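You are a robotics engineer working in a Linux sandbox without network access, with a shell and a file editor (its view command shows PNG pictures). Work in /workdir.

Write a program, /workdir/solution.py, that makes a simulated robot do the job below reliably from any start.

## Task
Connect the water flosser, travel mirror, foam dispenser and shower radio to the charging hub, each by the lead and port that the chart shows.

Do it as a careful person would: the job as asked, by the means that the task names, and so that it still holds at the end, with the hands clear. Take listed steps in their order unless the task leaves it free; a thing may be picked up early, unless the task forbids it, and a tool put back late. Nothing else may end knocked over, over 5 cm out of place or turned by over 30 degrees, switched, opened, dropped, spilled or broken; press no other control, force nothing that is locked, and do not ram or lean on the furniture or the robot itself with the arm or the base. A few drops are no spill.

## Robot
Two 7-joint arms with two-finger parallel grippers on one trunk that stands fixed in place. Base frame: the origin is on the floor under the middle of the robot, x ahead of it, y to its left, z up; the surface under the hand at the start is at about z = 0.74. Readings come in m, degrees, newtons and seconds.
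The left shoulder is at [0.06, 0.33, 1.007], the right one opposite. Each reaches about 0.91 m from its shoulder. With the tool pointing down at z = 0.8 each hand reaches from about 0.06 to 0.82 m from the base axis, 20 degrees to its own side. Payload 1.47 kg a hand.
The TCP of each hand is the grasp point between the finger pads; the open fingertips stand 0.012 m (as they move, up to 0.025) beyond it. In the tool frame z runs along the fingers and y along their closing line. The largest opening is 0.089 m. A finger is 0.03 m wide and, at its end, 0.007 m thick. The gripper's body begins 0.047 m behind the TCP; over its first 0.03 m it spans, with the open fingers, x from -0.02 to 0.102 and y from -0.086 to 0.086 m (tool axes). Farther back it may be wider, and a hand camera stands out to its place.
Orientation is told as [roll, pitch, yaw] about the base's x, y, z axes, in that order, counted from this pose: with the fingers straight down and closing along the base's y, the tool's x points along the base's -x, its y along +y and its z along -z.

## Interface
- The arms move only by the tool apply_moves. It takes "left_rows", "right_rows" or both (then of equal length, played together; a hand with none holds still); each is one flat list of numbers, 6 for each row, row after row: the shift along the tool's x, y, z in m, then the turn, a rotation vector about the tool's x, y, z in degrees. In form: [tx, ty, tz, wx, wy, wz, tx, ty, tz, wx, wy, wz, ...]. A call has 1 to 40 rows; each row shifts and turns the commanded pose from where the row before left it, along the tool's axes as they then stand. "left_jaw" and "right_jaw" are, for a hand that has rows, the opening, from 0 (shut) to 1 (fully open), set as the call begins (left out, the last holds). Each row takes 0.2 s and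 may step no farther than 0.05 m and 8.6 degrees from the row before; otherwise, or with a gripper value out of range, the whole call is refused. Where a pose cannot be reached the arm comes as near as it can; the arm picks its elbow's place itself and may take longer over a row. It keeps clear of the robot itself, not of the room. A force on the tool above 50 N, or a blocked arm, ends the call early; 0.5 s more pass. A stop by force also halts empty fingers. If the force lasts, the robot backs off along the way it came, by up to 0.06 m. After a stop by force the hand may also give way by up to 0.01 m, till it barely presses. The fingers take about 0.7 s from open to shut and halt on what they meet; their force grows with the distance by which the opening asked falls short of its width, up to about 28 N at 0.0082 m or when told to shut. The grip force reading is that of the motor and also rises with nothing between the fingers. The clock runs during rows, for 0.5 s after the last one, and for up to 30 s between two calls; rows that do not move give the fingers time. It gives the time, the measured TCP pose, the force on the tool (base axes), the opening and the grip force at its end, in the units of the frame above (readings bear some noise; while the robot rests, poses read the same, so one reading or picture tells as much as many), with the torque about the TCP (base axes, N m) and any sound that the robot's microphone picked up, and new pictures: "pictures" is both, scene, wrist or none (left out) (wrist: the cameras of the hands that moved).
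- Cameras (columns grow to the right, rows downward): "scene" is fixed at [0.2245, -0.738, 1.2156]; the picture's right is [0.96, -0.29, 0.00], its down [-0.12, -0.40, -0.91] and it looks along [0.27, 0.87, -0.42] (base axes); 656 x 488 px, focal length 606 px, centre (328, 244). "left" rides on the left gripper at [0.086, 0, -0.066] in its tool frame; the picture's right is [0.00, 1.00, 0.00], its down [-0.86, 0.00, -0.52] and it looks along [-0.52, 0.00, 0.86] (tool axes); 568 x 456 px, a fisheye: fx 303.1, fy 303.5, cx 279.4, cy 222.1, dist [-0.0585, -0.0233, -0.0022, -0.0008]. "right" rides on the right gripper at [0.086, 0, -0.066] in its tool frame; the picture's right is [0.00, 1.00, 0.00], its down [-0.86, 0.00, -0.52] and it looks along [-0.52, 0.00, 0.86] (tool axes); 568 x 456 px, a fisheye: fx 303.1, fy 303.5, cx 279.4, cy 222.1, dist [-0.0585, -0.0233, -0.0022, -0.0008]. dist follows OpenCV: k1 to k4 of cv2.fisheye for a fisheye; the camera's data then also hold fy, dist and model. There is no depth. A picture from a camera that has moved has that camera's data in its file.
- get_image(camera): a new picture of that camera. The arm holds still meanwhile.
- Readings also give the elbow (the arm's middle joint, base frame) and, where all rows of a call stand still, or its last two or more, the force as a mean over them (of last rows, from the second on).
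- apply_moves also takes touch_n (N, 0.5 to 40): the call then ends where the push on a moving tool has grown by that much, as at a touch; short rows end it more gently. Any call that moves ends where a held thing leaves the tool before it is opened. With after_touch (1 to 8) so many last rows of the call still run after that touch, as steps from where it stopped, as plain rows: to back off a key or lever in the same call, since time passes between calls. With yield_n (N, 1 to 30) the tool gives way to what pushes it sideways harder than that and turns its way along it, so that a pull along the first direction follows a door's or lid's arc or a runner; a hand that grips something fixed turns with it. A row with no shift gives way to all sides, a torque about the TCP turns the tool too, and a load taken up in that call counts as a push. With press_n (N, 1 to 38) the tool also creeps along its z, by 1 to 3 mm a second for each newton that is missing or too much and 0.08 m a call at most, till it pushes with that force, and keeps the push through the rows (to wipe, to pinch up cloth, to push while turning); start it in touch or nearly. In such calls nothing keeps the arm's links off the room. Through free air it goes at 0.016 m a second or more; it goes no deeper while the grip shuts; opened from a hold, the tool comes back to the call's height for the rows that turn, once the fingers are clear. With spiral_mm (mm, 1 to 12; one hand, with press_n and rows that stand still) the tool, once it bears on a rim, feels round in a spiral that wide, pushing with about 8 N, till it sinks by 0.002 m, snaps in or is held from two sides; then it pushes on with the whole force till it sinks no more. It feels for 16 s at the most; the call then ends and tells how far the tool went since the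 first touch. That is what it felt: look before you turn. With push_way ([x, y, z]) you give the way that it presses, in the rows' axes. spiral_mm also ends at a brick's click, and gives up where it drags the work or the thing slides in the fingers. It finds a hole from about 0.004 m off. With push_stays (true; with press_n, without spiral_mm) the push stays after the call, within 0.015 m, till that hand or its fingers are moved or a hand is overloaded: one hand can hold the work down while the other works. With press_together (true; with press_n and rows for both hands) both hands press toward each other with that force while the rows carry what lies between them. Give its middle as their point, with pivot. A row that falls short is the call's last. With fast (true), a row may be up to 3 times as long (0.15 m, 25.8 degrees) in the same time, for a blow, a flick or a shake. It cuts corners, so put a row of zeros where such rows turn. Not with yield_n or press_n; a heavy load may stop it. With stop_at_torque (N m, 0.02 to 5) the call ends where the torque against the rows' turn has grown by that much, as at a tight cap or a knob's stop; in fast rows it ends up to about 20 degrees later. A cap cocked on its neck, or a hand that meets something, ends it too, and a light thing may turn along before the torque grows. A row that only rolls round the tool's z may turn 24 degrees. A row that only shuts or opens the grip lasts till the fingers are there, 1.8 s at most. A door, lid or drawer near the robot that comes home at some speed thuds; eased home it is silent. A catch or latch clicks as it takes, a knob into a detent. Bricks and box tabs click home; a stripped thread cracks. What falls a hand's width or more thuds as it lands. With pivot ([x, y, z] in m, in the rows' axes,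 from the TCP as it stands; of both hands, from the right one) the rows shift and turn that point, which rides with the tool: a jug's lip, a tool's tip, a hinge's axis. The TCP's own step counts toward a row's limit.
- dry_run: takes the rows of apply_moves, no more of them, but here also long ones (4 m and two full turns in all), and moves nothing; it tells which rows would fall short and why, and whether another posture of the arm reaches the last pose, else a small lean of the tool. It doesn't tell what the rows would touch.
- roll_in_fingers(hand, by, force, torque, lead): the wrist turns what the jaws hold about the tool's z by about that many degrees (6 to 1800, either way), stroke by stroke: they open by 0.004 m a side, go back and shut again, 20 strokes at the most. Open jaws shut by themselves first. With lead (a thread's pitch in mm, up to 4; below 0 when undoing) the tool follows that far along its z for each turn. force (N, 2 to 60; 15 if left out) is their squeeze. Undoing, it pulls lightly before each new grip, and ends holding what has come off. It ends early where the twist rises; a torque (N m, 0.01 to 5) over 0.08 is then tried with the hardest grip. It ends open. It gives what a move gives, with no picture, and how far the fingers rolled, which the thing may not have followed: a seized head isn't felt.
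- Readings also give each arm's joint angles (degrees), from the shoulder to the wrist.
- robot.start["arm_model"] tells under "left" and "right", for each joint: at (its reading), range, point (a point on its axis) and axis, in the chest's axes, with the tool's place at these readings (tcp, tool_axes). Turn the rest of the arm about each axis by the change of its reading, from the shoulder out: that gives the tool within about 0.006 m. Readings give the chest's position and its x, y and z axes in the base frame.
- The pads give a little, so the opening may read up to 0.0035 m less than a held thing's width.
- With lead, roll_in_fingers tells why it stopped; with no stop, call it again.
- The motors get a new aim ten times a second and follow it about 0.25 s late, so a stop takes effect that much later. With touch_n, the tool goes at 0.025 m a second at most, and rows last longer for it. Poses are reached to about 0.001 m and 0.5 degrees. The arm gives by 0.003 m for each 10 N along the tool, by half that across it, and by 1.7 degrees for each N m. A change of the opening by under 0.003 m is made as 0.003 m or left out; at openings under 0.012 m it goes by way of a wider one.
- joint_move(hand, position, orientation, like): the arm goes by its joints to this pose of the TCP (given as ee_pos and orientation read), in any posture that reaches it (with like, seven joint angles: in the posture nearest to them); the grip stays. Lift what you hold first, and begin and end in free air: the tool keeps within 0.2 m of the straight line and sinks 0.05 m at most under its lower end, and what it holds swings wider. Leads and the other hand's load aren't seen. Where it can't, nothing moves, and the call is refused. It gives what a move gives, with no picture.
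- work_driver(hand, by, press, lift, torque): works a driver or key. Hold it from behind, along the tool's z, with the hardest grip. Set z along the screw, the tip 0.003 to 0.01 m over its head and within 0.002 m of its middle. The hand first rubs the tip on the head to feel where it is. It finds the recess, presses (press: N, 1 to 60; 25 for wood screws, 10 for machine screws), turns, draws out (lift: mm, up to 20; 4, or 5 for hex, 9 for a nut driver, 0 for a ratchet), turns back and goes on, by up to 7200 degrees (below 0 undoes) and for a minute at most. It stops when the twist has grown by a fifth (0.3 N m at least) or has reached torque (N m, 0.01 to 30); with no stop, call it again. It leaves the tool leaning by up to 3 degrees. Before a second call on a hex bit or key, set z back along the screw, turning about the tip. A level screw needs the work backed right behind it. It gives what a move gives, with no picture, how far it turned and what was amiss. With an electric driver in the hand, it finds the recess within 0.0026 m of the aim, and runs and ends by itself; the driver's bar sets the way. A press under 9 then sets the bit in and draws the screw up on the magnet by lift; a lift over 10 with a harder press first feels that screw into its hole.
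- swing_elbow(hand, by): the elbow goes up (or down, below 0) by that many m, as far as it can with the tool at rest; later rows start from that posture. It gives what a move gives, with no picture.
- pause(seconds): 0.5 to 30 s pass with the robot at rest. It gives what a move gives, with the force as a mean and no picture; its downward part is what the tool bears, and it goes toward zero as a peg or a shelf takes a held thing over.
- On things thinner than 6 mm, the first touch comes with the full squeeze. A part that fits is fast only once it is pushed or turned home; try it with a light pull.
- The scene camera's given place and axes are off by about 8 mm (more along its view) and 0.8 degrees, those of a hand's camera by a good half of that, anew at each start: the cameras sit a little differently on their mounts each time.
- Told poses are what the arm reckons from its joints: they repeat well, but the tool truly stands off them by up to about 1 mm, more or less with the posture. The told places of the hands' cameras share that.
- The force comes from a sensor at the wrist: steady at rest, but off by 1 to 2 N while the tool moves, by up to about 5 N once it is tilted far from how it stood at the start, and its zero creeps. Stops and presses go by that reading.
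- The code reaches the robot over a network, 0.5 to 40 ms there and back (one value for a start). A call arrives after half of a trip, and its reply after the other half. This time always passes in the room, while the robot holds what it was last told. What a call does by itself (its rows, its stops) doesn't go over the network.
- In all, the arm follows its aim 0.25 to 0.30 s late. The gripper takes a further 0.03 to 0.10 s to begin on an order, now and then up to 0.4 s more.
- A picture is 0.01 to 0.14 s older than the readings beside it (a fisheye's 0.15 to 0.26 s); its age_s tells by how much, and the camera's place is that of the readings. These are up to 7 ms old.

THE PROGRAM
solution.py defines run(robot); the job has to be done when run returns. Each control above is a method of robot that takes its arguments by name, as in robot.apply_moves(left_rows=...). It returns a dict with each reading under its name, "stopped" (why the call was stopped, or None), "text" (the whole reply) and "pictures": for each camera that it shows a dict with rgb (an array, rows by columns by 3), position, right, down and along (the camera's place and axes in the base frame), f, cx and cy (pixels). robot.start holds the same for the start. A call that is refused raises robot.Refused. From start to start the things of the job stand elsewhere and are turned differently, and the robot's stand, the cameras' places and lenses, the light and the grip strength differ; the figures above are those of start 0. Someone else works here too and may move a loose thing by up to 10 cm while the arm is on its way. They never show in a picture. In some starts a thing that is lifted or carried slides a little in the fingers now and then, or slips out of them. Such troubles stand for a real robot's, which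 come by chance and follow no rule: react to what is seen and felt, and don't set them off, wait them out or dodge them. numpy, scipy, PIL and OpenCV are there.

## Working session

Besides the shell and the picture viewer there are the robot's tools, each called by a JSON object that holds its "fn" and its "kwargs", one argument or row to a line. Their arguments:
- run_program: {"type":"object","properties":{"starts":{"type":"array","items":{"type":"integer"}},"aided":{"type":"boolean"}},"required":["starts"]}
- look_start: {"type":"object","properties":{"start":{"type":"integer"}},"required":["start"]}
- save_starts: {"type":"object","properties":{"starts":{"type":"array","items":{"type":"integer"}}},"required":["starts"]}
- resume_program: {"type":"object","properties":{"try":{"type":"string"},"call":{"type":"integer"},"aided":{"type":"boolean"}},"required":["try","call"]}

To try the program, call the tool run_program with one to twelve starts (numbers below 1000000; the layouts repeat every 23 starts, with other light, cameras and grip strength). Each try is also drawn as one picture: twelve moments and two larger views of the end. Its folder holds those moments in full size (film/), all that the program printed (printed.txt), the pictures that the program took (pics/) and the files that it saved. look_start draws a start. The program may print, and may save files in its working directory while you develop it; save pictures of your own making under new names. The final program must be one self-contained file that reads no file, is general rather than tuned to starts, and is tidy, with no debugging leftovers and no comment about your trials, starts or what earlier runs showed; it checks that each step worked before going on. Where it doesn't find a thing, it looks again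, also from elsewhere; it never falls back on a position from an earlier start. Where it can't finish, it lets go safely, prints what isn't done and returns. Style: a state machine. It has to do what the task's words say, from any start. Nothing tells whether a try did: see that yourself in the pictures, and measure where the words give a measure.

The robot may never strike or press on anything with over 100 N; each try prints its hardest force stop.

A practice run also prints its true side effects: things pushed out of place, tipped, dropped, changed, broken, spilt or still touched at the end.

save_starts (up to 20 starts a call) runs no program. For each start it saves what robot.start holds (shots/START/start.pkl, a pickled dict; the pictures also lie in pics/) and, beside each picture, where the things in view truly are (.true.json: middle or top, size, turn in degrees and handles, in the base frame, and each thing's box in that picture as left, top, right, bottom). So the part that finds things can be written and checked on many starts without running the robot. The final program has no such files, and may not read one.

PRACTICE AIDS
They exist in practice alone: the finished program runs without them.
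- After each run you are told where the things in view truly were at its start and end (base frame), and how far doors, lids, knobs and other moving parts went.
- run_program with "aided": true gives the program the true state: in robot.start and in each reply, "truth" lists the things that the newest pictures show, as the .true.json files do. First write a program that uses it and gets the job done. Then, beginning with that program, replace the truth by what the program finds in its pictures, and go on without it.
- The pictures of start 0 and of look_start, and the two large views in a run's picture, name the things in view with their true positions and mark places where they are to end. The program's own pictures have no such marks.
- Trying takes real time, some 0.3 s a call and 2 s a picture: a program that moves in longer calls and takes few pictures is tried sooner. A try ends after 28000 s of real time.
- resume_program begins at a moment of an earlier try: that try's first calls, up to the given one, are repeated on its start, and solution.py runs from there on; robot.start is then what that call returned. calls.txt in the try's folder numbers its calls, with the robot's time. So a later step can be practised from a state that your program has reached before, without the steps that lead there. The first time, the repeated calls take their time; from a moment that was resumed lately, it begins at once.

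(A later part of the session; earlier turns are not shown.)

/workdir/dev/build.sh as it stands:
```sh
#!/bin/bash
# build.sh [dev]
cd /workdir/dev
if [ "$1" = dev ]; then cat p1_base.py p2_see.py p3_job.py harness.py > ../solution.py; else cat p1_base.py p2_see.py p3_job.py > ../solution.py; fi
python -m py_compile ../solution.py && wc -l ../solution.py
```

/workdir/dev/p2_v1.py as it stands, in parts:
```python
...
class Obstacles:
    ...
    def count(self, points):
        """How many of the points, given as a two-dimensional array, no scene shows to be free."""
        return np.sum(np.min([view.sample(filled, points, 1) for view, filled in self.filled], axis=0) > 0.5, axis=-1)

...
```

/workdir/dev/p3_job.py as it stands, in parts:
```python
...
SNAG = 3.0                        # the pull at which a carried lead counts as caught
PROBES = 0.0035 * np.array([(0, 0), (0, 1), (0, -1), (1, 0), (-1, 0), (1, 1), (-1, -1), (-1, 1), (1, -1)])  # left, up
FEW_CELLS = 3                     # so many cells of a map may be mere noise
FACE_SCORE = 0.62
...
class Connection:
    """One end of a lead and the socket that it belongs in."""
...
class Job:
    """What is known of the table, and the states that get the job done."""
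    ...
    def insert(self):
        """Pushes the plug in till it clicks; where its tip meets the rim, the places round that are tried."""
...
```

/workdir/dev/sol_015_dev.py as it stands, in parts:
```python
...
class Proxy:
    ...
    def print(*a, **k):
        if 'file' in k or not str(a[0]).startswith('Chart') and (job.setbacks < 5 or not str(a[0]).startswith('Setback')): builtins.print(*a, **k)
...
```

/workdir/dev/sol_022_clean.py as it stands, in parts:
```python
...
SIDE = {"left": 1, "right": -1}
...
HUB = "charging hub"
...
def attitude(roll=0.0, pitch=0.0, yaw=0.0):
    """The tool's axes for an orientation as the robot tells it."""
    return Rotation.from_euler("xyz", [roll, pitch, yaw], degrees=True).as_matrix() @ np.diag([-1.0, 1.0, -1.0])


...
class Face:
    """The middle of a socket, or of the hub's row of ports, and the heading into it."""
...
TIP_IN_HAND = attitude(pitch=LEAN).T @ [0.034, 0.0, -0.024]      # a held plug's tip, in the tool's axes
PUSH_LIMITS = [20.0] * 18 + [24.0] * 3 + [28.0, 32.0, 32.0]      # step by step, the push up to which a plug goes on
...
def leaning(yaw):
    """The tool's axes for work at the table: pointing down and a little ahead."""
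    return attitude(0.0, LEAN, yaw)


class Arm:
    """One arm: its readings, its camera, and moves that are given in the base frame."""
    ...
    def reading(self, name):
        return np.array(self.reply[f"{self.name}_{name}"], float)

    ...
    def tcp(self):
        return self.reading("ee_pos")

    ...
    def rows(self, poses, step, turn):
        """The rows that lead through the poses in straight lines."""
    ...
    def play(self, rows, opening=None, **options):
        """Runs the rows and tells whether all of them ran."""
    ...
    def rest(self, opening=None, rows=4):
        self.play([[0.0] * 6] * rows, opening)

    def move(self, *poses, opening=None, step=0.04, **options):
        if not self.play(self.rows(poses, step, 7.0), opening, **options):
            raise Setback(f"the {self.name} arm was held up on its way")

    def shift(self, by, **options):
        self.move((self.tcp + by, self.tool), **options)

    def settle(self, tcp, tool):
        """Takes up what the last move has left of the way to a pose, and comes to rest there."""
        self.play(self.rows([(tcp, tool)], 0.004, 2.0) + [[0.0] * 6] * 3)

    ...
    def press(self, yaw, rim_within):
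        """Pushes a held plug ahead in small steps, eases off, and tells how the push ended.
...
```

View /workdir/dev/out.png

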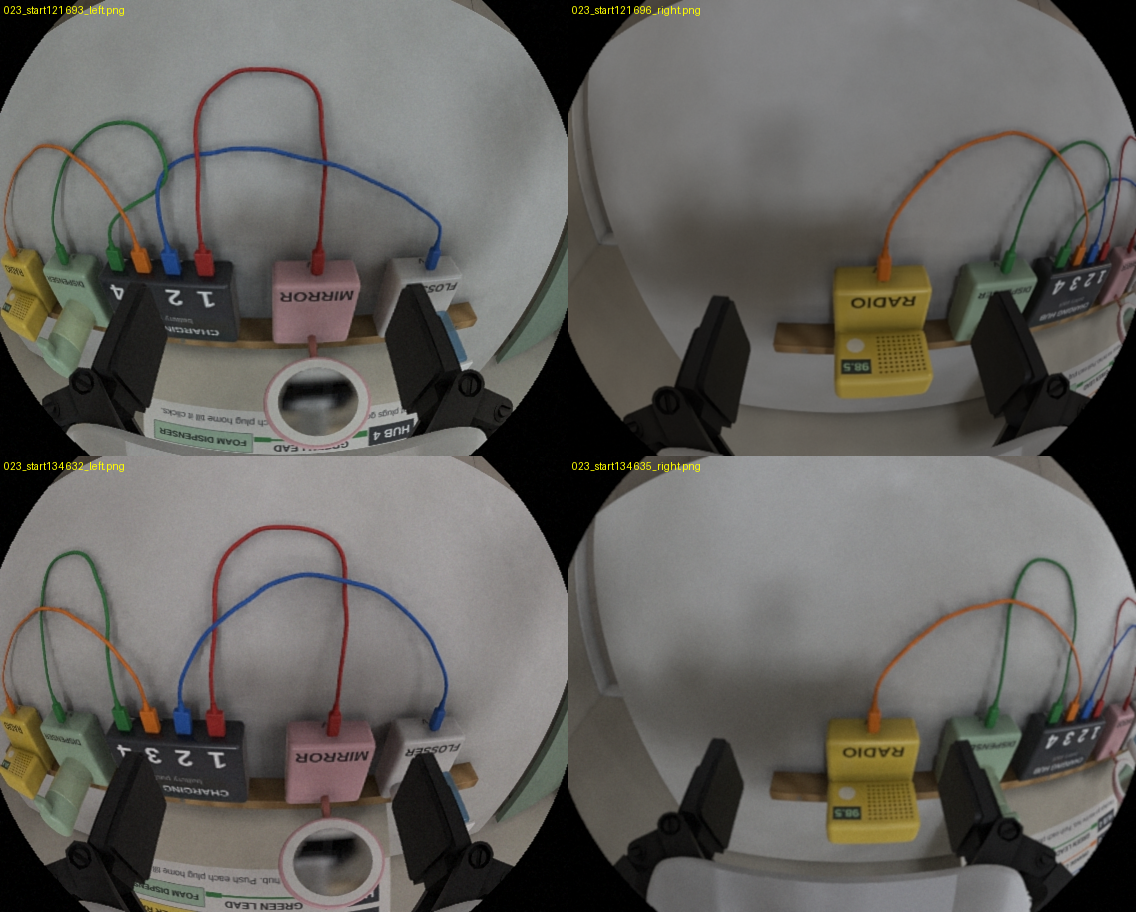

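```bash
cd /workdir
cat dev/harness.py; cat dev/exp1.py | head -60; grep -n get_image runs/023_start134/calls.txt | tail -32 | awk '{printf "%s@%s ", $1,$2}'; tail -3 runs/023_start134/calls.txt; cat dev/ttruth.py
```

```text
# ---- development harness
import pickle, inspect, time, os, traceback
class Proxy:
    def __init__(s, robot):
        s._r = robot; s.start = robot.start; s.Refused = robot.Refused; s.log = []; s.last = robot.start; s.out = open('out.txt', 'w'); s.job = None; s.T = {}
    def __getattr__(s, name):
        f = getattr(s._r, name)
        def g(**kw):
            st = [x.function for x in inspect.stack(0)[1:9]]; st = st[:st.index('run')] if 'run' in st else st
            tag = '.'.join(reversed([x for x in st if x not in ('play', 'look', '<lambda>')]))
            c = s.job.connection; tag += f' {c.colour} {c.kind}' if c else ''
            r = f(**kw)
            if name == 'get_image':
                import cv2
                r2 = {k: v for k, v in r.items() if k != 'text'}
                s.log.append((tag, kw['camera'], r2, {k: v for k, v in s.last.items() if k not in ('pictures', 'truth', 'text')}))
                s.T.update({x['name']: x for x in r.get('truth', [])})
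                t = s.T.get(f'{c.colour} {c.kind} plug') if c else None
                print('   PIC', len(s.log) - 1, tag, kw['camera'], t and (t['centre'], t['yaw'] + 90, t['tilt']), file=s.out, flush=True)
            elif name == 'dry_run':
                if 'every row' not in r['text']: print('   dry', tag, list(kw)[0][:5], r['text'][:60].replace('\n', ' '), file=s.out, flush=True)
            else:
                s.last = r; h = kw.get('hand') or ('left' if 'left_rows' in kw else 'right')
                extra = [x[:110] for x in r['text'].split('\n') if x.startswith(('heard', 'the ')) or 'out of reach' in x]
                print(r['time'], tag, h[0], r[h + '_ee_pos'], r[h + '_orientation'], 'F', r[h + '_wrist_force'], 'w', r[h + '_gripper_width'], (r['stopped'] or '')[:90], extra or '', file=s.out, flush=True)
            return r
        return g
def run(robot):
    p = Proxy(robot); job = Job(p); p.job = job; t0 = time.time()
    for st in State:
        n = st.name.lower()
        if hasattr(job, n):
            def wrap(f, n=n):
                def run():
                    if n != 'plan': print('==', n, job.connection and (job.connection.label, job.connection.tries, job.connection.moves) + ((round(job.hold * 1000), 'lift' if job.may_lift else 'low') if n == 'lay_down' else ()), file=p.out, flush=True)
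                    try: return f()
                    except Exception as e: print('!!', repr(e), file=p.out, flush=True); raise
                return run
            setattr(job, n, wrap(getattr(job, n)))
    global print
    import builtins
    def print(*a, **k):
        if 'file' in k or not str(a[0]).startswith('Chart') and (job.setbacks < 5 or not str(a[0]).startswith('Setback')): builtins.print(*a, **k)
    try: job.run()
    except Exception: builtins.print(traceback.format_exc()[-900:])
    finally:
        builtins.print('faces', {n: (f.middle.round(4).tolist(), round(float(f.yaw), 1)) for n, f in job.faces.items()}, 'real', time.time() - t0, file=p.out, flush=True)
        builtins.print('tries', [c.tries for c in job.connections], 'setbacks', job.setbacks, 'real', round(time.time() - t0))
        pickle.dump(p.log, open('log.pkl', 'wb'))
        if all(a.mount is not None for a in job.arms): pickle.dump({a.name: (a.mount, 0) for a in job.arms}, open('mounts.pkl', 'wb'))


# ---- experiment
class Spy:
    def __init__(s, r): s._r = r; s.start = r.start; s.cb = None
    def __getattr__(s, n):
        f = getattr(s._r, n)
        def g(**kw):
            r = f(**kw)
            if s.cb and n == 'apply_moves': s.cb(r)
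            return r
        return g
def run(robot):
    robot = Spy(robot)
    arm = Arm(robot, HAND); home = arm.tcp
    lever = np.array([0.034, 0, -0.024]); tip = home + lever
    R = frame(YAW, PITCH); tool = R @ leaning(0.0); lever = R @ lever
    arm.move((tip - lever, tool)); arm.settle(tip - lever, tool); home = arm.tcp; zero = arm.reading('wrist_force'); m0 = arm.reading('moment')
    def cb(r):
        p, o, f, m = (np.array(r[f'{HAND}_{k}']) for k in ('ee_pos', 'orientation', 'wrist_force', 'moment'))
        print(((p - home) * 1000).round(1), o, (f - zero).round(0), (m - m0 - np.cross(attitude(*o) @ TIP_IN_HAND, f - zero)).round(2), 'SNAP' * ('snap' in r['text']), (r['stopped'] or '')[:40])
    def truth():
        r = robot.get_image(camera=HAND)
        print('   T', [(x['name'][:9], x['centre'], x['yaw'], x['tilt']) for x in r['truth'] if x['name'] in NAMES])
    truth(); robot.cb = cb
    print(arm.press(0.0)); truth()
HAND, PITCH, YAW, NAMES = 'left', 10.0, 0.0, ('red flat plug', 'charging hub')
346:346@508.1 350:350@516.9 366:366@540.2 369:369@543.5 378:378@550.3 387:387@561.9 397:397@582.0 400:400@585.3 410:410@592.0 413:413@595.2 422:422@607.1 427:427@620.0 442:442@641.8 445:445@645.1 452:452@651.8 455:455@655.9 464:464@667.8 469:469@683.4 484:484@705.6 487:487@708.9 494:494@715.9 497:497@720.0 506:506@731.8 511:511@749.4 528:528@776.4 531:531@779.6 546:546@786.2 549:549@791.1 558:558@802.9 562:562@812.0 579:579@835.8 582:582@839.1 582 839.1 s get_image
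583 841.4 s joint_move
584 843.4 s joint_move
import sys,pickle,glob
run,name=sys.argv[1],sys.argv[2]
L=pickle.load(open(glob.glob(f'/workdir/runs/{run}*')[0]+'/log.pkl','rb')); last=None
for i,(t,c,r,l) in enumerate(L):
    for x in r.get('truth',[]):
        if x['name']==name:
            v=(x['centre'],x['yaw'],x.get('tilt'))
            if v!=last: print(i,t[:40],*v)
            last=v
```

```bash
cd /workdir && cat > dev/exp2.py <<'EOF'


# ---- experiment
class Spy:
    def __init__(s, r): s._r = r; s.start = r.start; s.cb = None
    def __getattr__(s, n):
        f = getattr(s._r, n)
        def g(**kw):
            r = f(**kw)
            if s.cb and n == 'apply_moves': s.cb(r)
            return r
        return g
def run(robot):
    robot = Spy(robot)
    arm = Arm(robot, 'left')
    def truth():
        r = robot.get_image(camera='left')
        print('   T', [(x['name'][:11], x['centre'], x['yaw'], x['tilt']) for x in r['truth'] if 'flat plug' in x['name'] or 'hub' in x['name']])
    P = np.array([0.655, 0.1245, 0.768])
    arm.move((P + [-0.06, 0, 0.10], leaning(0.0)), opening=0.026); arm.rest(); truth()
    g = P + [-0.018, 0, 0.0225]
    arm.move((g + 0.03 * Z, leaning(0.0))); arm.move((g, leaning(0.0)), step=0.004, touch_n=4); arm.settle(g, leaning(0.0)); truth()
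    arm.rest(0.0, rows=3); print('w', arm.opening, arm.reply['text'].count('snap')); truth()
    home = arm.tcp; zero = arm.reading('wrist_force')
    def cb(r):
        p, o, f = (np.array(r[f'left_{k}']) for k in ('ee_pos', 'orientation', 'wrist_force'))
        print(((p - home) * 1000).round(1), o, (f - zero).round(0), 'SNAP' * ('snap' in r['text']), (r['stopped'] or '')[:40])
    robot.cb = cb
    PUSH_LIMITS[:] = [20.0] * 6 + [24.0] * 2 + [28.0]
    print(arm.press(0.0, -np.inf)); truth()
    robot.cb = None
    arm.rest(0.026, rows=2); arm.shift(0.04 * Z, step=0.015); arm.rest(); truth()
EOF
cat dev/sol_022_clean.py dev/exp2.py > solution.py
```

```text
(no output)
```

{"fn": "resume_program", "kwargs": {
  "try": "023_start134",
  "call": 584,
  "aided": true
}}

```text
start 134: the program ran to its end; ended at 872 s after 24 calls; force stops 0; side effects: none; picture: runs/024_start134/film.png
truly, at the start (base frame, m): blue lead middle [0.454, 0.101, 0.744]; blue flat plug middle [0.537, 0.004, 0.745], turned -113.0 degrees; blue round plug middle [0.58, 0.11, 0.746], turned -112.0 degrees; red lead middle [0.493, 0.441, 0.743]; red flat plug middle [0.593, 0.367, 0.745], turned -101.0 degrees; red round plug middle [0.614, 0.469, 0.746], turned -101.0 degrees; green lead middle [0.449, -0.012, 0.743]; green flat plug middle [0.535, 0.094, 0.745], turned -61.0 degrees; green round plug middle [0.574, -0.042, 0.746], turned -75.0 degrees; orange lead middle [0.45, -0.219, 0.743]; orange flat plug middle [0.555, -0.153, 0.745], turned -83.0 degrees; orange round plug middle [0.569, -0.256, 0.746], turned -83.0 degrees; water flosser middle [0.699, 0.394, 0.835], turned -87.0 degrees; travel mirror middle [0.719, 0.275, 0.835], turned -90.0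 degrees; foam dispenser middle [0.693, -0.053, 0.815], turned -88.0 degrees; charging hub middle [0.713, 0.106, 0.763], turned -89.0 degrees
truly, at the end (base frame, m): blue lead middle [0.562, 0.258, 0.758]; blue flat plug middle [0.655, 0.124, 0.768], turned -90.0 degrees; blue round plug middle [0.654, 0.393, 0.768], turned -90.0 degrees; red lead middle [0.544, 0.221, 0.752]; red flat plug middle [0.655, 0.16, 0.768], turned -90.0 degrees; red round plug middle [0.656, 0.275, 0.768], turned -90.0 degrees; green lead middle [0.544, 0.001, 0.752]; green flat plug middle [0.655, 0.052, 0.768], turned -90.0 degrees; green round plug middle [0.655, -0.053, 0.768], turned -90.0 degrees; orange lead middle [0.565, -0.051, 0.758]; orange flat plug middle [0.655, 0.088, 0.768], turned -89.0 degrees; orange round plug middle [0.656, -0.19, 0.768], turned -90.0 degrees; charging hub middle [0.72, 0.106, 0.763], turned -90.0 degrees; travel mirror middle [0.72, 0.275, 0.835], turned -90.0 degrees; foam dispenser middle [0.72, -0.053, 0.815], turned -90.0 degrees; charging chart middle [0.931, 0.17, 0.898], turned -87.0 degrees
   T [('blue flat p', [0.654, 0.125, 0.768], -95.0, 91), ('red flat pl', [0.655, 0.16, 0.768], -90.0, 91), ('green flat ', [0.655, 0.052, 0.768], -90.0, 91), ('orange flat', [0.655, 0.088, 0.768], -90.0, 91), ('charging hu', [0.72, 0.106, 0.763], -90.0, 0)]
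   T [('blue flat p', [0.654, 0.125, 0.768], -95.0, 91), ('red flat pl', [0.655, 0.16, 0.768], -90.0, 91), ('green flat ', [0.655, 0.052, 0.768], -90.0, 91), ('orange flat', [0.655, 0.088, 0.768], -90.0, 91), ('charging hu', [0.72, 0.106, 0.763], -90.0, 0)]
w 0.0172 0
   T [('blue flat p', [0.654, 0.124, 0.768], -91.0, 90), ('red flat pl', [0.655, 0.16, 0.768], -90.0, 91), ('green flat ', [0.655, 0.052, 0.768], -90.0, 91), ('orange flat', [0.655, 0.088, 0.768], -90.0, 91), ('charging hu', [0.72, 0.106, 0.763], -90.0, 0)]
[0. 0. 0.] [  0.1 -15.1   0.3] [-7.  2.  2.]  
[ 0.2 -0.1  0.1] [  0.2 -14.8   0.2] [-12.   3.   5.]  
[ 1.5 -0.1  0.3] [  0.6 -14.7   0. ] [-16.   3.   4.]  
[ 1.5 -0.1  0.2] [  0.4 -14.8   0.3] [-21.   4.   5.]  
[1.4 0.1 0. ] [  0.3 -15.1  -0.3] [-18.   2.   3.]  
[2.  0.  0.3] [  0.3 -14.1  -0.1] [-26.   5.   5.]  
[ 2.  -0.1  0.3] [  0.2 -14.3   0.3] [-24.   3.   3.]  
[2.  0.1 0.3] [ -0.1 -14.4   0.3] [-22.   0.   0.]  
[ 2.2 -0.2  0.3] [  0.7 -14.1   0. ] [-28.   2.   3.]  
[2.1 0.  0.3] [  0.4 -14.3   0. ] [ 2. -1.  0.]  
Push.STUCK
   T [('blue flat p', [0.655, 0.124, 0.768], -90.0, 90), ('red flat pl', [0.655, 0.16, 0.768], -90.0, 91), ('green flat ', [0.655, 0.052, 0.768], -90.0, 91), ('orange flat', [0.655, 0.088, 0.768], -89.0, 90), ('charging hu', [0.72, 0.106, 0.763], -90.0, 0)]
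   T [('blue flat p', [0.655, 0.124, 0.768], -90.0, 90), ('red flat pl', [0.655, 0.16, 0.768], -90.0, 91), ('green flat ', [0.655, 0.052, 0.768], -90.0, 91), ('orange flat', [0.655, 0.088, 0.768], -89.0, 90), ('charging hu', [0.72, 0.106, 0.763], -90.0, 0)]
```

```bash
cd /workdir && cat > dev/exp3.py <<'EOF'


# ---- experiment
class Spy:
    def __init__(s, r): s._r = r; s.start = r.start; s.cb = None
    def __getattr__(s, n):
        f = getattr(s._r, n)
        def g(**kw):
            r = f(**kw)
            if s.cb and n == 'apply_moves': s.cb(r)
            return r
        return g
def run(robot):
    robot = Spy(robot)
    arm = min((Arm(robot, n) for n in SIDE), key=lambda a: a.tcp[2])
    H = arm.name
    def truth():
        r = robot.get_image(camera=H)
        print('   T', [(x['name'][:11], x['centre'], x['yaw'], x['tilt']) for x in r['truth'] if 'flat plug' in x['name'] or 'hub' in x['name']])
    print(H, arm.tcp, arm.reading('orientation'), arm.opening); truth()
    home = arm.tcp; zero = arm.reading('wrist_force'); m0 = arm.reading('moment')
    def cb(r):
        p, o, f, m = (np.array(r[f'{H}_{k}']) for k in ('ee_pos', 'orientation', 'wrist_force', 'moment'))
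        print(((p - home) * 1000).round(1), o, (f - zero).round(0), (m - m0 - np.cross(attitude(*o) @ TIP_IN_HAND, f - zero)).round(2), 'SNAP' * ('snap' in r['text']), (r['stopped'] or '')[:40])
    robot.cb = cb
    print(arm.press(0.0, 0.016)); truth()
EOF
cat dev/sol_022_clean.py dev/exp3.py > solution.py; ls runs/022_start115/pics/*.png | xargs -n1 basename | tr '\n' ' '
```

```text
000_left.png 000_right.png 000_scene.png 009_left.png 012_left.png 016_right.png 019_right.png 026_left.png 029_left.png 034_right.png 038_right.png 043_left.png 048_left.png 060_left.png 066_left.png 077_left.png 083_left.png 093_left.png 099_right.png 110_right.png 116_right.png 127_right.png 133_left.png 136_right.png 143_right.png 146_right.png 156_right.png 161_right.png 178_left.png 181_right.png 192_right.png 196_right.png 206_right.png 210_right.png 228_left.png 231_right.png 240_right.png 244_right.png 262_left.png 265_right.png 274_right.png 278_right.png 287_right.png 293_right.png 311_left.png 314_right.png 329_right.png 333_right.png 342_right.png 347_right.png 364_left.png 367_right.png 376_left.png 394_left.png 397_right.png 406_left.png 416_left.png 426_left.png 429_right.png 438_left.png 441_left.png 450_left.png 455_left.png 548_left.png 551_right.png 557_left.png 560_left.png 569_left.png 573_left.png 591_left.png 594_right.png 603_left.png 606_left.png 616_left.png 621_left.png 638_left.png 641_right.png 649_left.png 652_left.png 661_left.png 667_left.png 683_left.png 686_right.png 700_left.png 703_left.png 713_left.png 718_left.png 734_left.png 737_right.png 
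```

{"fn": "resume_program", "kwargs": {
  "try": "022_start115",
  "call": 410,
  "aided": true
}}

```text
start 115: the program ran to its end; ended at 559 s after 12 calls; force stops 0; side effects: chg blue lead a is still touched; picture: runs/025_start115/film.png
truly, at the start (base frame, m): blue lead middle [0.424, 0.164, 0.744]; blue flat plug middle [0.527, 0.121, 0.745], turned -98.0 degrees; blue round plug middle [0.542, 0.224, 0.746], turned -98.0 degrees; red lead middle [0.379, 0.311, 0.743]; red flat plug middle [0.471, 0.227, 0.745], turned -108.0 degrees; red round plug middle [0.503, 0.326, 0.746], turned -108.0 degrees; green lead middle [0.448, -0.126, 0.744]; green flat plug middle [0.519, -0.023, 0.745], turned -60.0 degrees; green round plug middle [0.572, -0.113, 0.746], turned -60.0 degrees; orange lead middle [0.392, -0.192, 0.743]; orange flat plug middle [0.515, -0.179, 0.745], turned -110.0 degrees; orange round plug middle [0.482, -0.279, 0.746], turned -109.0 degrees; travel mirror middle [0.669, 0.225, 0.835], turned -90.0 degrees; shower radio middle [0.655, -0.23, 0.798], turned -101.0 degrees; foam dispenser middle [0.667, -0.106, 0.815], turned -87.0 degrees; charging hub middle [0.645, 0.043, 0.763], turned -94.0 degrees
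truly, at the end (base frame, m): blue lead middle [0.477, 0.1, 0.749]; blue flat plug middle [0.605, 0.06, 0.768], turned -90.0 degrees; blue round plug middle [0.543, 0.224, 0.746], turned -74.0 degrees; red lead middle [0.35, 0.329, 0.742]; red flat plug middle [0.439, 0.251, 0.745], turned -104.0 degrees; red round plug middle [0.477, 0.343, 0.746], turned -103.0 degrees; green lead middle [0.493, -0.058, 0.752]; green flat plug middle [0.605, -0.012, 0.768], turned -90.0 degrees; green round plug middle [0.604, -0.106, 0.768], turned -90.0 degrees; orange lead middle [0.51, -0.103, 0.754]; orange flat plug middle [0.605, 0.024, 0.768], turned -89.0 degrees; orange round plug middle [0.606, -0.23, 0.768], turned -90.0 degrees; charging hub middle [0.67, 0.042, 0.763], turned -90.0 degrees; travel mirror middle [0.67, 0.225, 0.835], turned -90.0 degrees; foam dispenser middle [0.67, -0.106, 0.815], turned -90.0 degrees; charging chart middle [0.888, 0.146, 0.898], turned -90.0 degrees
left [0.5786 0.0586 0.7924] [  0.1 -14.9  -0.4] 0.0167
   T [('blue flat p', [0.588, 0.059, 0.768], -90.0, 90), ('red flat pl', [0.439, 0.251, 0.745], -104.0, 90), ('green flat ', [0.605, -0.012, 0.768], -90.0, 91), ('orange flat', [0.605, 0.024, 0.768], -89.0, 90), ('charging hu', [0.67, 0.042, 0.763], -90.0, 0)]
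[2.6 0.  0. ] [  0.1 -14.9  -0.4] [-0. -0.  0.] [0.08 0.   0.02]  
[ 5.7  0.3 -0.3] [  0.1 -14.9  -0.4] [ 0. -0.  0.] [0.07 0.04 0.04]  
[ 8.8 -0.1 -0.2] [  0.1 -14.9  -0.4] [-0. -0.  0.] [ 0.05 -0.    0.02]  
[ 9.5 -0.3 -0.1] [  0.2 -14.7  -0.4] [-4.  1.  2.] [ 0.05 -0.01 -0.01]  
[ 9.6 -0.3 -0.1] [  0.2 -14.7  -0.4] [-11.   3.   3.] [ 0.07  0.01 -0.02]  
[11.9  0.5 -0.1] [  0.2 -14.7  -0.4] [-11.   3.   3.] [0.06 0.05 0.  ]  
[13.4  0.8 -0.1] [ -0.2 -14.6  -0.4] [-14.   3.   3.] [0.06 0.02 0.  ]  
[13.5  0.5  0. ] [  0.2 -14.5  -0.2] [-19.   4.   5.] [ 0.04  0.03 -0.01]  
[17.7  0.8 -0.3] [  0.  -15.1  -0.5] [-15.   2.   1.] [0.04 0.03 0.03] SNAP 
[17.7  0.8 -0.4] [ -0.1 -15.2  -0.4] [-0. -0.  0.] [0.08 0.01 0.04]  
Push.CLICKED
   T [('blue flat p', [0.605, 0.06, 0.768], -90.0, 90), ('red flat pl', [0.439, 0.251, 0.745], -104.0, 90), ('green flat ', [0.605, -0.012, 0.768], -90.0, 92), ('orange flat', [0.605, 0.024, 0.768], -89.0, 90), ('charging hu', [0.67, 0.042, 0.763], -90.0, 0)]
```

```bash
cd /workdir && cp dev/sol_022_clean.py solution.py && cmp solution.py dev/sol_022_clean.py && echo restored
```

```text
restored
```

```bash
cd /workdir && cat > dev/exp4.py <<'EOF'


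# ---- experiment
def run(robot):
    arm = min((Arm(robot, n) for n in SIDE), key=lambda a: a.tcp[2])
    H = arm.name
    def truth():
        r = robot.get_image(camera=H)
        T = {x['name']: x for x in r['truth']}
        return [(T[n]['centre'], T[n]['yaw'], T[n]['tilt']) if n in T else None for n in (NAME, OWNER)]
    home, tool = arm.tcp, arm.tool
    print(truth())
    for dy, dz in OFFS:
        arm.settle(home + 0.001 * np.array([4.0, dy, dz]), tool)
        zero = arm.reading('wrist_force'); load = np.zeros(3); out = []; first = None
        for i in range(10):
            step = np.array([0.003 * (-load[0] < 20), *np.clip(0.00018 * load[1:], -0.0008, 0.0008)])
            arm.play(arm.rows([(arm.tcp + step, tool)], 0.02, 7.0) + [[0.0] * 6] * 3)
            load = arm.reading('wrist_force') - zero; d = (arm.tcp - home) * 1000
            if -load[0] > 2.5:
                first = d[0] if first is None else first
                out.append(f'{d[0]:.1f}/{d[1]:.1f}/{d[2]:.1f}:{-load[0]:.0f},{load[1]:.0f},{load[2]:.0f}')
                if d[0] > first + 1.2 or len(out) >= 6: break
            elif d[0] > 12: out.append(f'free {d[0]:.1f}'); break
        arm.shift(-0.007 * X, step=0.002); arm.settle(home, tool)
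        print((dy, dz), ' '.join(out), truth()[0], flush=True)
    print(truth())
NAME, OWNER = 'blue flat plug', 'charging hub'
OFFS = [(-4, 0), (-2, 0), (-1.2, 0), (-0.6, 0), (0, 0), (5.5, 0), (4, 0), (3.3, 0), (1.4, 3.5), (1.4, 2.5), (1.4, -3.5), (1.4, -2.5), (1.4, -1.7), (1.4, 1.7)]
EOF
cat dev/sol_022_clean.py dev/exp4.py > solution.py
```

```text
(no output)
```

{"fn": "resume_program", "kwargs": {
  "try": "022_start115",
  "call": 410,
  "aided": true
}}

```text
start 115: the program ran to its end; ended at 705 s after 128 calls; force stops 0; side effects: chg blue lead a is still touched; picture: runs/026_start115/film.png
truly, at the start (base frame, m): blue lead middle [0.424, 0.164, 0.744]; blue flat plug middle [0.527, 0.121, 0.745], turned -98.0 degrees; blue round plug middle [0.542, 0.224, 0.746], turned -98.0 degrees; red lead middle [0.379, 0.311, 0.743]; red flat plug middle [0.471, 0.227, 0.745], turned -108.0 degrees; red round plug middle [0.503, 0.326, 0.746], turned -108.0 degrees; green lead middle [0.448, -0.126, 0.744]; green flat plug middle [0.519, -0.023, 0.745], turned -60.0 degrees; green round plug middle [0.572, -0.113, 0.746], turned -60.0 degrees; orange lead middle [0.392, -0.192, 0.743]; orange flat plug middle [0.515, -0.179, 0.745], turned -110.0 degrees; orange round plug middle [0.482, -0.279, 0.746], turned -109.0 degrees; travel mirror middle [0.669, 0.225, 0.835], turned -90.0 degrees; shower radio middle [0.655, -0.23, 0.798], turned -101.0 degrees; foam dispenser middle [0.667, -0.106, 0.815], turned -87.0 degrees; charging hub middle [0.645, 0.043, 0.763], turned -94.0 degrees
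truly, at the end (base frame, m): blue lead middle [0.468, 0.101, 0.749]; blue flat plug middle [0.588, 0.062, 0.768], turned -90.0 degrees; blue round plug middle [0.543, 0.224, 0.746], turned -70.0 degrees; red lead middle [0.35, 0.329, 0.742]; red flat plug middle [0.439, 0.251, 0.745], turned -104.0 degrees; red round plug middle [0.477, 0.343, 0.746], turned -103.0 degrees; green lead middle [0.486, -0.063, 0.752]; green flat plug middle [0.592, -0.011, 0.767], turned -87.0 degrees; green round plug middle [0.604, -0.106, 0.768], turned -90.0 degrees; orange lead middle [0.502, -0.107, 0.754]; orange flat plug middle [0.59, 0.024, 0.768], turned -85.0 degrees; orange round plug middle [0.606, -0.23, 0.768], turned -90.0 degrees; charging hub middle [0.654, 0.046, 0.763], turned -87.0 degrees; travel mirror middle [0.67, 0.225, 0.835], turned -90.0 degrees; foam dispenser middle [0.67, -0.106, 0.815], turned -90.0 degrees; water flosser middle [0.67, 0.344, 0.835], turned -90.0 degrees
[([0.588, 0.059, 0.768], -90.0, 90), ([0.67, 0.042, 0.763], -90.0, 0)]
(-4, 0) 9.1/-4.5/-0.4:6,1,1 9.3/-4.7/-0.3:11,2,2 9.2/-4.8/-0.6:17,3,4 9.3/-5.0/-0.6:23,5,5 9.1/-4.7/-0.8:22,3,3 9.1/-5.1/-0.8:21,2,1 ([0.593, 0.062, 0.77], -90.0, 91)
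(-2, 0) 9.3/-2.4/-0.5:8,2,1 9.3/-2.8/-0.4:14,4,3 9.3/-2.9/-0.4:19,5,4 9.2/-2.8/-0.8:24,5,4 9.2/-2.9/-0.8:23,3,3 9.2/-2.8/-0.7:23,3,2 ([0.594, 0.063, 0.77], -90.0, 91)
(-1.2, 0) 9.3/-2.4/0.5:8,2,2 9.4/-2.6/0.5:12,3,3 9.3/-2.8/0.0:18,4,3 9.4/-2.7/0.1:23,4,5 9.3/-3.3/-0.1:22,3,3 9.4/-3.2/-0.1:22,1,1 ([0.593, 0.063, 0.771], -90.0, 91)
(-0.6, 0) 9.6/-0.8/-0.4:7,2,2 9.5/-1.2/-0.5:14,4,4 9.4/-1.1/-0.7:18,3,3 9.5/-1.2/-0.6:24,6,6 9.4/-1.1/-0.8:22,3,3 9.4/-1.0/-0.9:21,3,1 ([0.593, 0.062, 0.77], -90.0, 90)
(0, 0) 11.1/0.3/0.1:5,1,2 11.9/0.6/0.3:10,3,3 13.5/0.7/0.6:12,2,4 ([0.587, 0.058, 0.768], -90.0, 90)
(5.5, 0) 5.9/6.3/0.2:3,4,2 11.1/7.6/0.1:3,3,-0 ([0.586, 0.059, 0.768], -90.0, 89)
(4, 0) 13.1/3.3/0.0:5,3,2 13.3/3.4/0.3:9,3,2 16.3/3.4/0.2:7,2,1 ([0.587, 0.06, 0.768], -90.0, 90)
(3.3, 0) free 15.0 ([0.588, 0.06, 0.768], -90.0, 90)
(1.4, 3.5) free 12.6 ([0.587, 0.06, 0.768], -90.0, 90)
(1.4, 2.5) free 12.8 ([0.587, 0.06, 0.768], -90.0, 90)
(1.4, -3.5) free 13.6 ([0.587, 0.061, 0.768], -90.0, 90)
(1.4, -2.5) 1.5/1.1/-0.2:3,0,1 6.3/-0.1/-0.3:3,-1,1 ([0.587, 0.06, 0.768], -90.0, 90)
(1.4, -1.7) free 14.7 ([0.586, 0.06, 0.768], -91.0, 91)
(1.4, 1.7) -0.8/0.8/-0.3:6,2,2 3.1/1.0/-0.7:4,1,1 ([0.588, 0.062, 0.768], -90.0, 91)
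[([0.588, 0.062, 0.768], -90.0, 91), ([0.654, 0.046, 0.763], -87.0, 0)]
```

```bash
cd /workdir && cp dev/sol_022_clean.py solution.py && cmp solution.py dev/sol_022_clean.py && echo restored
```

```text
restored
```

```bash
cd /workdir && cat > dev/exp4.py <<'EOF'


# ---- experiment
def run(robot):
    arm = min((Arm(robot, n) for n in SIDE), key=lambda a: a.tcp[2])
    H = arm.name
    def truth():
        r = robot.get_image(camera=H)
        T = {x['name']: x for x in r['truth']}
        return [(T[n]['centre'], T[n]['yaw']) if n in T else None for n in NAMES]
    home, tool = arm.tcp, arm.tool
    print(truth()); rim = None
    for way in [(-1, 0), (1, 0), (0, 1), (0, -1)]:
        res = []
        for k in (4.5, 3.5, 3.0, 2.5, 2.0, 1.5, 1.0, 0.5, 0.0):
            at = home + 0.001 * np.array([0.0 if rim is None else rim - 2.5, C[0] + k * way[0], C[1] + k * way[1]])
            arm.settle(at, tool); arm.settle(at, tool)
            zero = arm.reading('wrist_force'); load = np.zeros(3); start = arm.tcp; ordered = np.zeros(3); first = None; entered = False
            for i in range(10):
                step = np.array([0.003, *np.clip(0.00018 * load[1:], -0.0008, 0.0008)])
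                arm.play(arm.rows([(arm.tcp + step, tool)], 0.02, 7.0) + [[0.0] * 6] * 3); ordered += step
                load = arm.reading('wrist_force') - zero; d = (arm.tcp - home) * 1000
                if -load[0] > 2.5 and first is None: first = d
                if rim is not None and d[0] > rim + 1.0: entered = True; break
                if -load[0] > 13: break
            if rim is None: rim = d[0]
            arm.shift(arm.tcp - start - ordered, step=0.003); arm.shift(-0.005 * X, step=0.001); arm.rest()
            f = d if first is None else first
            res.append(f'{f[1]:.1f}/{f[2]:.1f}' + (f' IN {-load[0]:.0f}N' if entered else ''))
            if entered: break
        print(way, round(rim, 1), res, truth()[1], flush=True)
NAMES, C = ('blue flat plug', 'charging hub'), (1.0, 0.0)
EOF
cat dev/sol_022_clean.py dev/exp4.py > solution.py; grep -n get_image runs/022_start115/calls.txt | tail -24 | awk '{printf "%s@%s ", $1,$2}'
```

```text
508:508@682.9 511:511@685.6 520:520@697.0 524:524@705.3 541:541@728.8 544:544@732.2 553:553@738.2 556:556@741.4 565:565@752.4 570:570@764.9 586:586@786.6 589:589@790.0 597:597@796.0 600:600@799.8 609:609@811.2 614:614@826.7 630:630@848.9 633:633@852.0 647:647@857.7 650:650@862.1 659:659@873.4 664:664@886.1 680:680@907.8 683:683@910.9 
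```

{"fn": "resume_program", "kwargs": {
  "try": "022_start115",
  "call": 410,
  "aided": true
}}

```text
start 115: the program ran to its end; ended at 792 s after 183 calls; force stops 0; side effects: chg blue lead a is still touched; picture: runs/027_start115/film.png
truly, at the start (base frame, m): blue lead middle [0.424, 0.164, 0.744]; blue flat plug middle [0.527, 0.121, 0.745], turned -98.0 degrees; blue round plug middle [0.542, 0.224, 0.746], turned -98.0 degrees; red lead middle [0.379, 0.311, 0.743]; red flat plug middle [0.471, 0.227, 0.745], turned -108.0 degrees; red round plug middle [0.503, 0.326, 0.746], turned -108.0 degrees; green lead middle [0.448, -0.126, 0.744]; green flat plug middle [0.519, -0.023, 0.745], turned -60.0 degrees; green round plug middle [0.572, -0.113, 0.746], turned -60.0 degrees; orange lead middle [0.392, -0.192, 0.743]; orange flat plug middle [0.515, -0.179, 0.745], turned -110.0 degrees; orange round plug middle [0.482, -0.279, 0.746], turned -109.0 degrees; travel mirror middle [0.669, 0.225, 0.835], turned -90.0 degrees; shower radio middle [0.655, -0.23, 0.798], turned -101.0 degrees; foam dispenser middle [0.667, -0.106, 0.815], turned -87.0 degrees; charging hub middle [0.645, 0.043, 0.763], turned -94.0 degrees
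truly, at the end (base frame, m): blue lead middle [0.473, 0.1, 0.748]; blue flat plug middle [0.596, 0.061, 0.767], turned -90.0 degrees; blue round plug middle [0.543, 0.224, 0.746], turned -71.0 degrees; red lead middle [0.35, 0.329, 0.742]; red flat plug middle [0.439, 0.251, 0.745], turned -104.0 degrees; red round plug middle [0.477, 0.343, 0.746], turned -103.0 degrees; green lead middle [0.492, -0.058, 0.752]; green flat plug middle [0.603, -0.011, 0.767], turned -90.0 degrees; green round plug middle [0.604, -0.106, 0.768], turned -90.0 degrees; orange lead middle [0.508, -0.104, 0.754]; orange flat plug middle [0.603, 0.024, 0.768], turned -87.0 degrees; orange round plug middle [0.606, -0.23, 0.768], turned -90.0 degrees; charging hub middle [0.668, 0.043, 0.763], turned -90.0 degrees; travel mirror middle [0.67, 0.225, 0.835], turned -90.0 degrees; foam dispenser middle [0.67, -0.106, 0.815], turned -90.0 degrees; water flosser middle [0.67, 0.344, 0.835], turned -90.0 degrees
[([0.588, 0.059, 0.768], -90.0), ([0.67, 0.042, 0.763], -90.0)]
(-1, 0) 9.3 ['-4.1/-0.5', '-2.5/0.3', '-2.4/0.2', '-1.7/-0.8', '-1.8/-0.7', '-1.9/0.3', '-0.5/-0.2 IN 10N'] ([0.669, 0.042, 0.763], -90.0)
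(1, 0) 9.3 ['4.8/-0.3', '3.5/-0.2', '4.1/-0.3', '3.5/-0.5', '3.4/-0.5', '2.2/-0.1 IN 6N'] ([0.67, 0.042, 0.763], -90.0)
(0, 1) 9.3 ['1.2/4.4', '0.5/3.8', '0.5/2.5 IN 4N'] ([0.67, 0.042, 0.763], -90.0)
(0, -1) 9.3 ['0.2/-4.6', '0.6/-3.6', '1.0/-3.3', '-0.1/-2.8', '0.8/-1.6 IN 9N'] ([0.668, 0.043, 0.763], -90.0)
```

```bash
cd /workdir && cp dev/sol_022_clean.py solution.py && cmp solution.py dev/sol_022_clean.py && echo restored
```

```text
restored
```

```bash
cd /workdir/dev && python - <<'EOF'
s=open('p3_job.py').read()
old='PROBES = 0.0035 * np.array([(0, 0), (0, 1), (0, -1), (1, 0), (-1, 0), (1, 1), (-1, -1), (-1, 1), (1, -1)])  # left, up\n'
new='''PROBE_STEP = (0.0025, 0.003)      # leftward and up; well within the width of a socket's lead-in
PROBES = np.array([(0, 0), (1, 0), (-1, 0), (0, 1), (0, -1), (1, 1), (-1, -1), (-1, 1), (1, -1)]) * PROBE_STEP
'''
assert s.count(old)==1
open('p3_job.py','w').write(s.replace(old,new))
EOF
./build.sh && cp ../solution.py sol_028_clean.py && diff sol_022_clean.py sol_028_clean.py
cat > exp5.py <<'EOF'


# ---- experiment
def run(robot):
    job = Job(robot); arm = job.arm = min(job.arms, key=lambda a: a.tcp[2])
    job.connection = Connection('blue', 'flat', HUB, 0.018, 'blue'); job.connections = [job.connection]
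    job.faces[HUB] = Face(np.array([0.62, 0.042, 0.768]), 0.0)
    arm.settle(arm.tcp - 0.0016 * Y, arm.tool)
    press = arm.press
    def spy(*a, **k):
        r = press(*a, **k); print(r, arm.tcp); return r
    arm.press = spy
    print(job.insert())
EOF
cat sol_028_clean.py exp5.py > ../solution.py
```

```text
1403 ../solution.py
810c810,811
< PROBES = 0.0035 * np.array([(0, 0), (0, 1), (0, -1), (1, 0), (-1, 0), (1, 1), (-1, -1), (-1, 1), (1, -1)])  # left, up
---
> PROBE_STEP = (0.0025, 0.003)      # leftward and up; well within the width of a socket's lead-in
> PROBES = np.array([(0, 0), (1, 0), (-1, 0), (0, 1), (0, -1), (1, 1), (-1, -1), (-1, 1), (1, -1)]) * PROBE_STEP
```

{"fn": "resume_program", "kwargs": {
  "try": "022_start115",
  "call": 410
}}

```text
start 115: the program ran to its end; ended at 575 s after 22 calls; force stops 0; side effects: none; picture: runs/028_start115/film.png
truly, at the start (base frame, m): blue lead middle [0.424, 0.164, 0.744]; blue flat plug middle [0.527, 0.121, 0.745], turned -98.0 degrees; blue round plug middle [0.542, 0.224, 0.746], turned -98.0 degrees; red lead middle [0.379, 0.311, 0.743]; red flat plug middle [0.471, 0.227, 0.745], turned -108.0 degrees; red round plug middle [0.503, 0.326, 0.746], turned -108.0 degrees; green lead middle [0.448, -0.126, 0.744]; green flat plug middle [0.519, -0.023, 0.745], turned -60.0 degrees; green round plug middle [0.572, -0.113, 0.746], turned -60.0 degrees; orange lead middle [0.392, -0.192, 0.743]; orange flat plug middle [0.515, -0.179, 0.745], turned -110.0 degrees; orange round plug middle [0.482, -0.279, 0.746], turned -109.0 degrees; travel mirror middle [0.669, 0.225, 0.835], turned -90.0 degrees; shower radio middle [0.655, -0.23, 0.798], turned -101.0 degrees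; foam dispenser middle [0.667, -0.106, 0.815], turned -87.0 degrees; charging hub middle [0.645, 0.043, 0.763], turned -94.0 degrees
truly, at the end (base frame, m): blue lead middle [0.477, 0.099, 0.749]; blue flat plug middle [0.606, 0.06, 0.768], turned -90.0 degrees; blue round plug middle [0.543, 0.224, 0.746], turned -72.0 degrees; red lead middle [0.35, 0.329, 0.742]; red flat plug middle [0.439, 0.251, 0.745], turned -104.0 degrees; red round plug middle [0.477, 0.343, 0.746], turned -103.0 degrees; green lead middle [0.493, -0.058, 0.752]; green flat plug middle [0.605, -0.012, 0.767], turned -90.0 degrees; green round plug middle [0.604, -0.106, 0.768], turned -90.0 degrees; orange lead middle [0.51, -0.103, 0.754]; orange flat plug middle [0.605, 0.024, 0.768], turned -89.0 degrees; orange round plug middle [0.606, -0.23, 0.768], turned -90.0 degrees; charging hub middle [0.67, 0.042, 0.763], turned -90.0 degrees; travel mirror middle [0.67, 0.225, 0.835], turned -90.0 degrees; foam dispenser middle [0.67, -0.106, 0.815], turned -90.0 degrees; charging chart middle [0.888, 0.146, 0.898], turned -90.0 degrees
Push.ON_RIM [0.5874 0.0553 0.7917]
Push.CLICKED [0.5964 0.0591 0.7923]
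State.PLAN
```

```bash
cd /workdir && cp dev/sol_028_clean.py solution.py && cmp solution.py dev/sol_028_clean.py && echo restored && awk 'length>120' solution.py | wc -l
```

```text
restored
0
```

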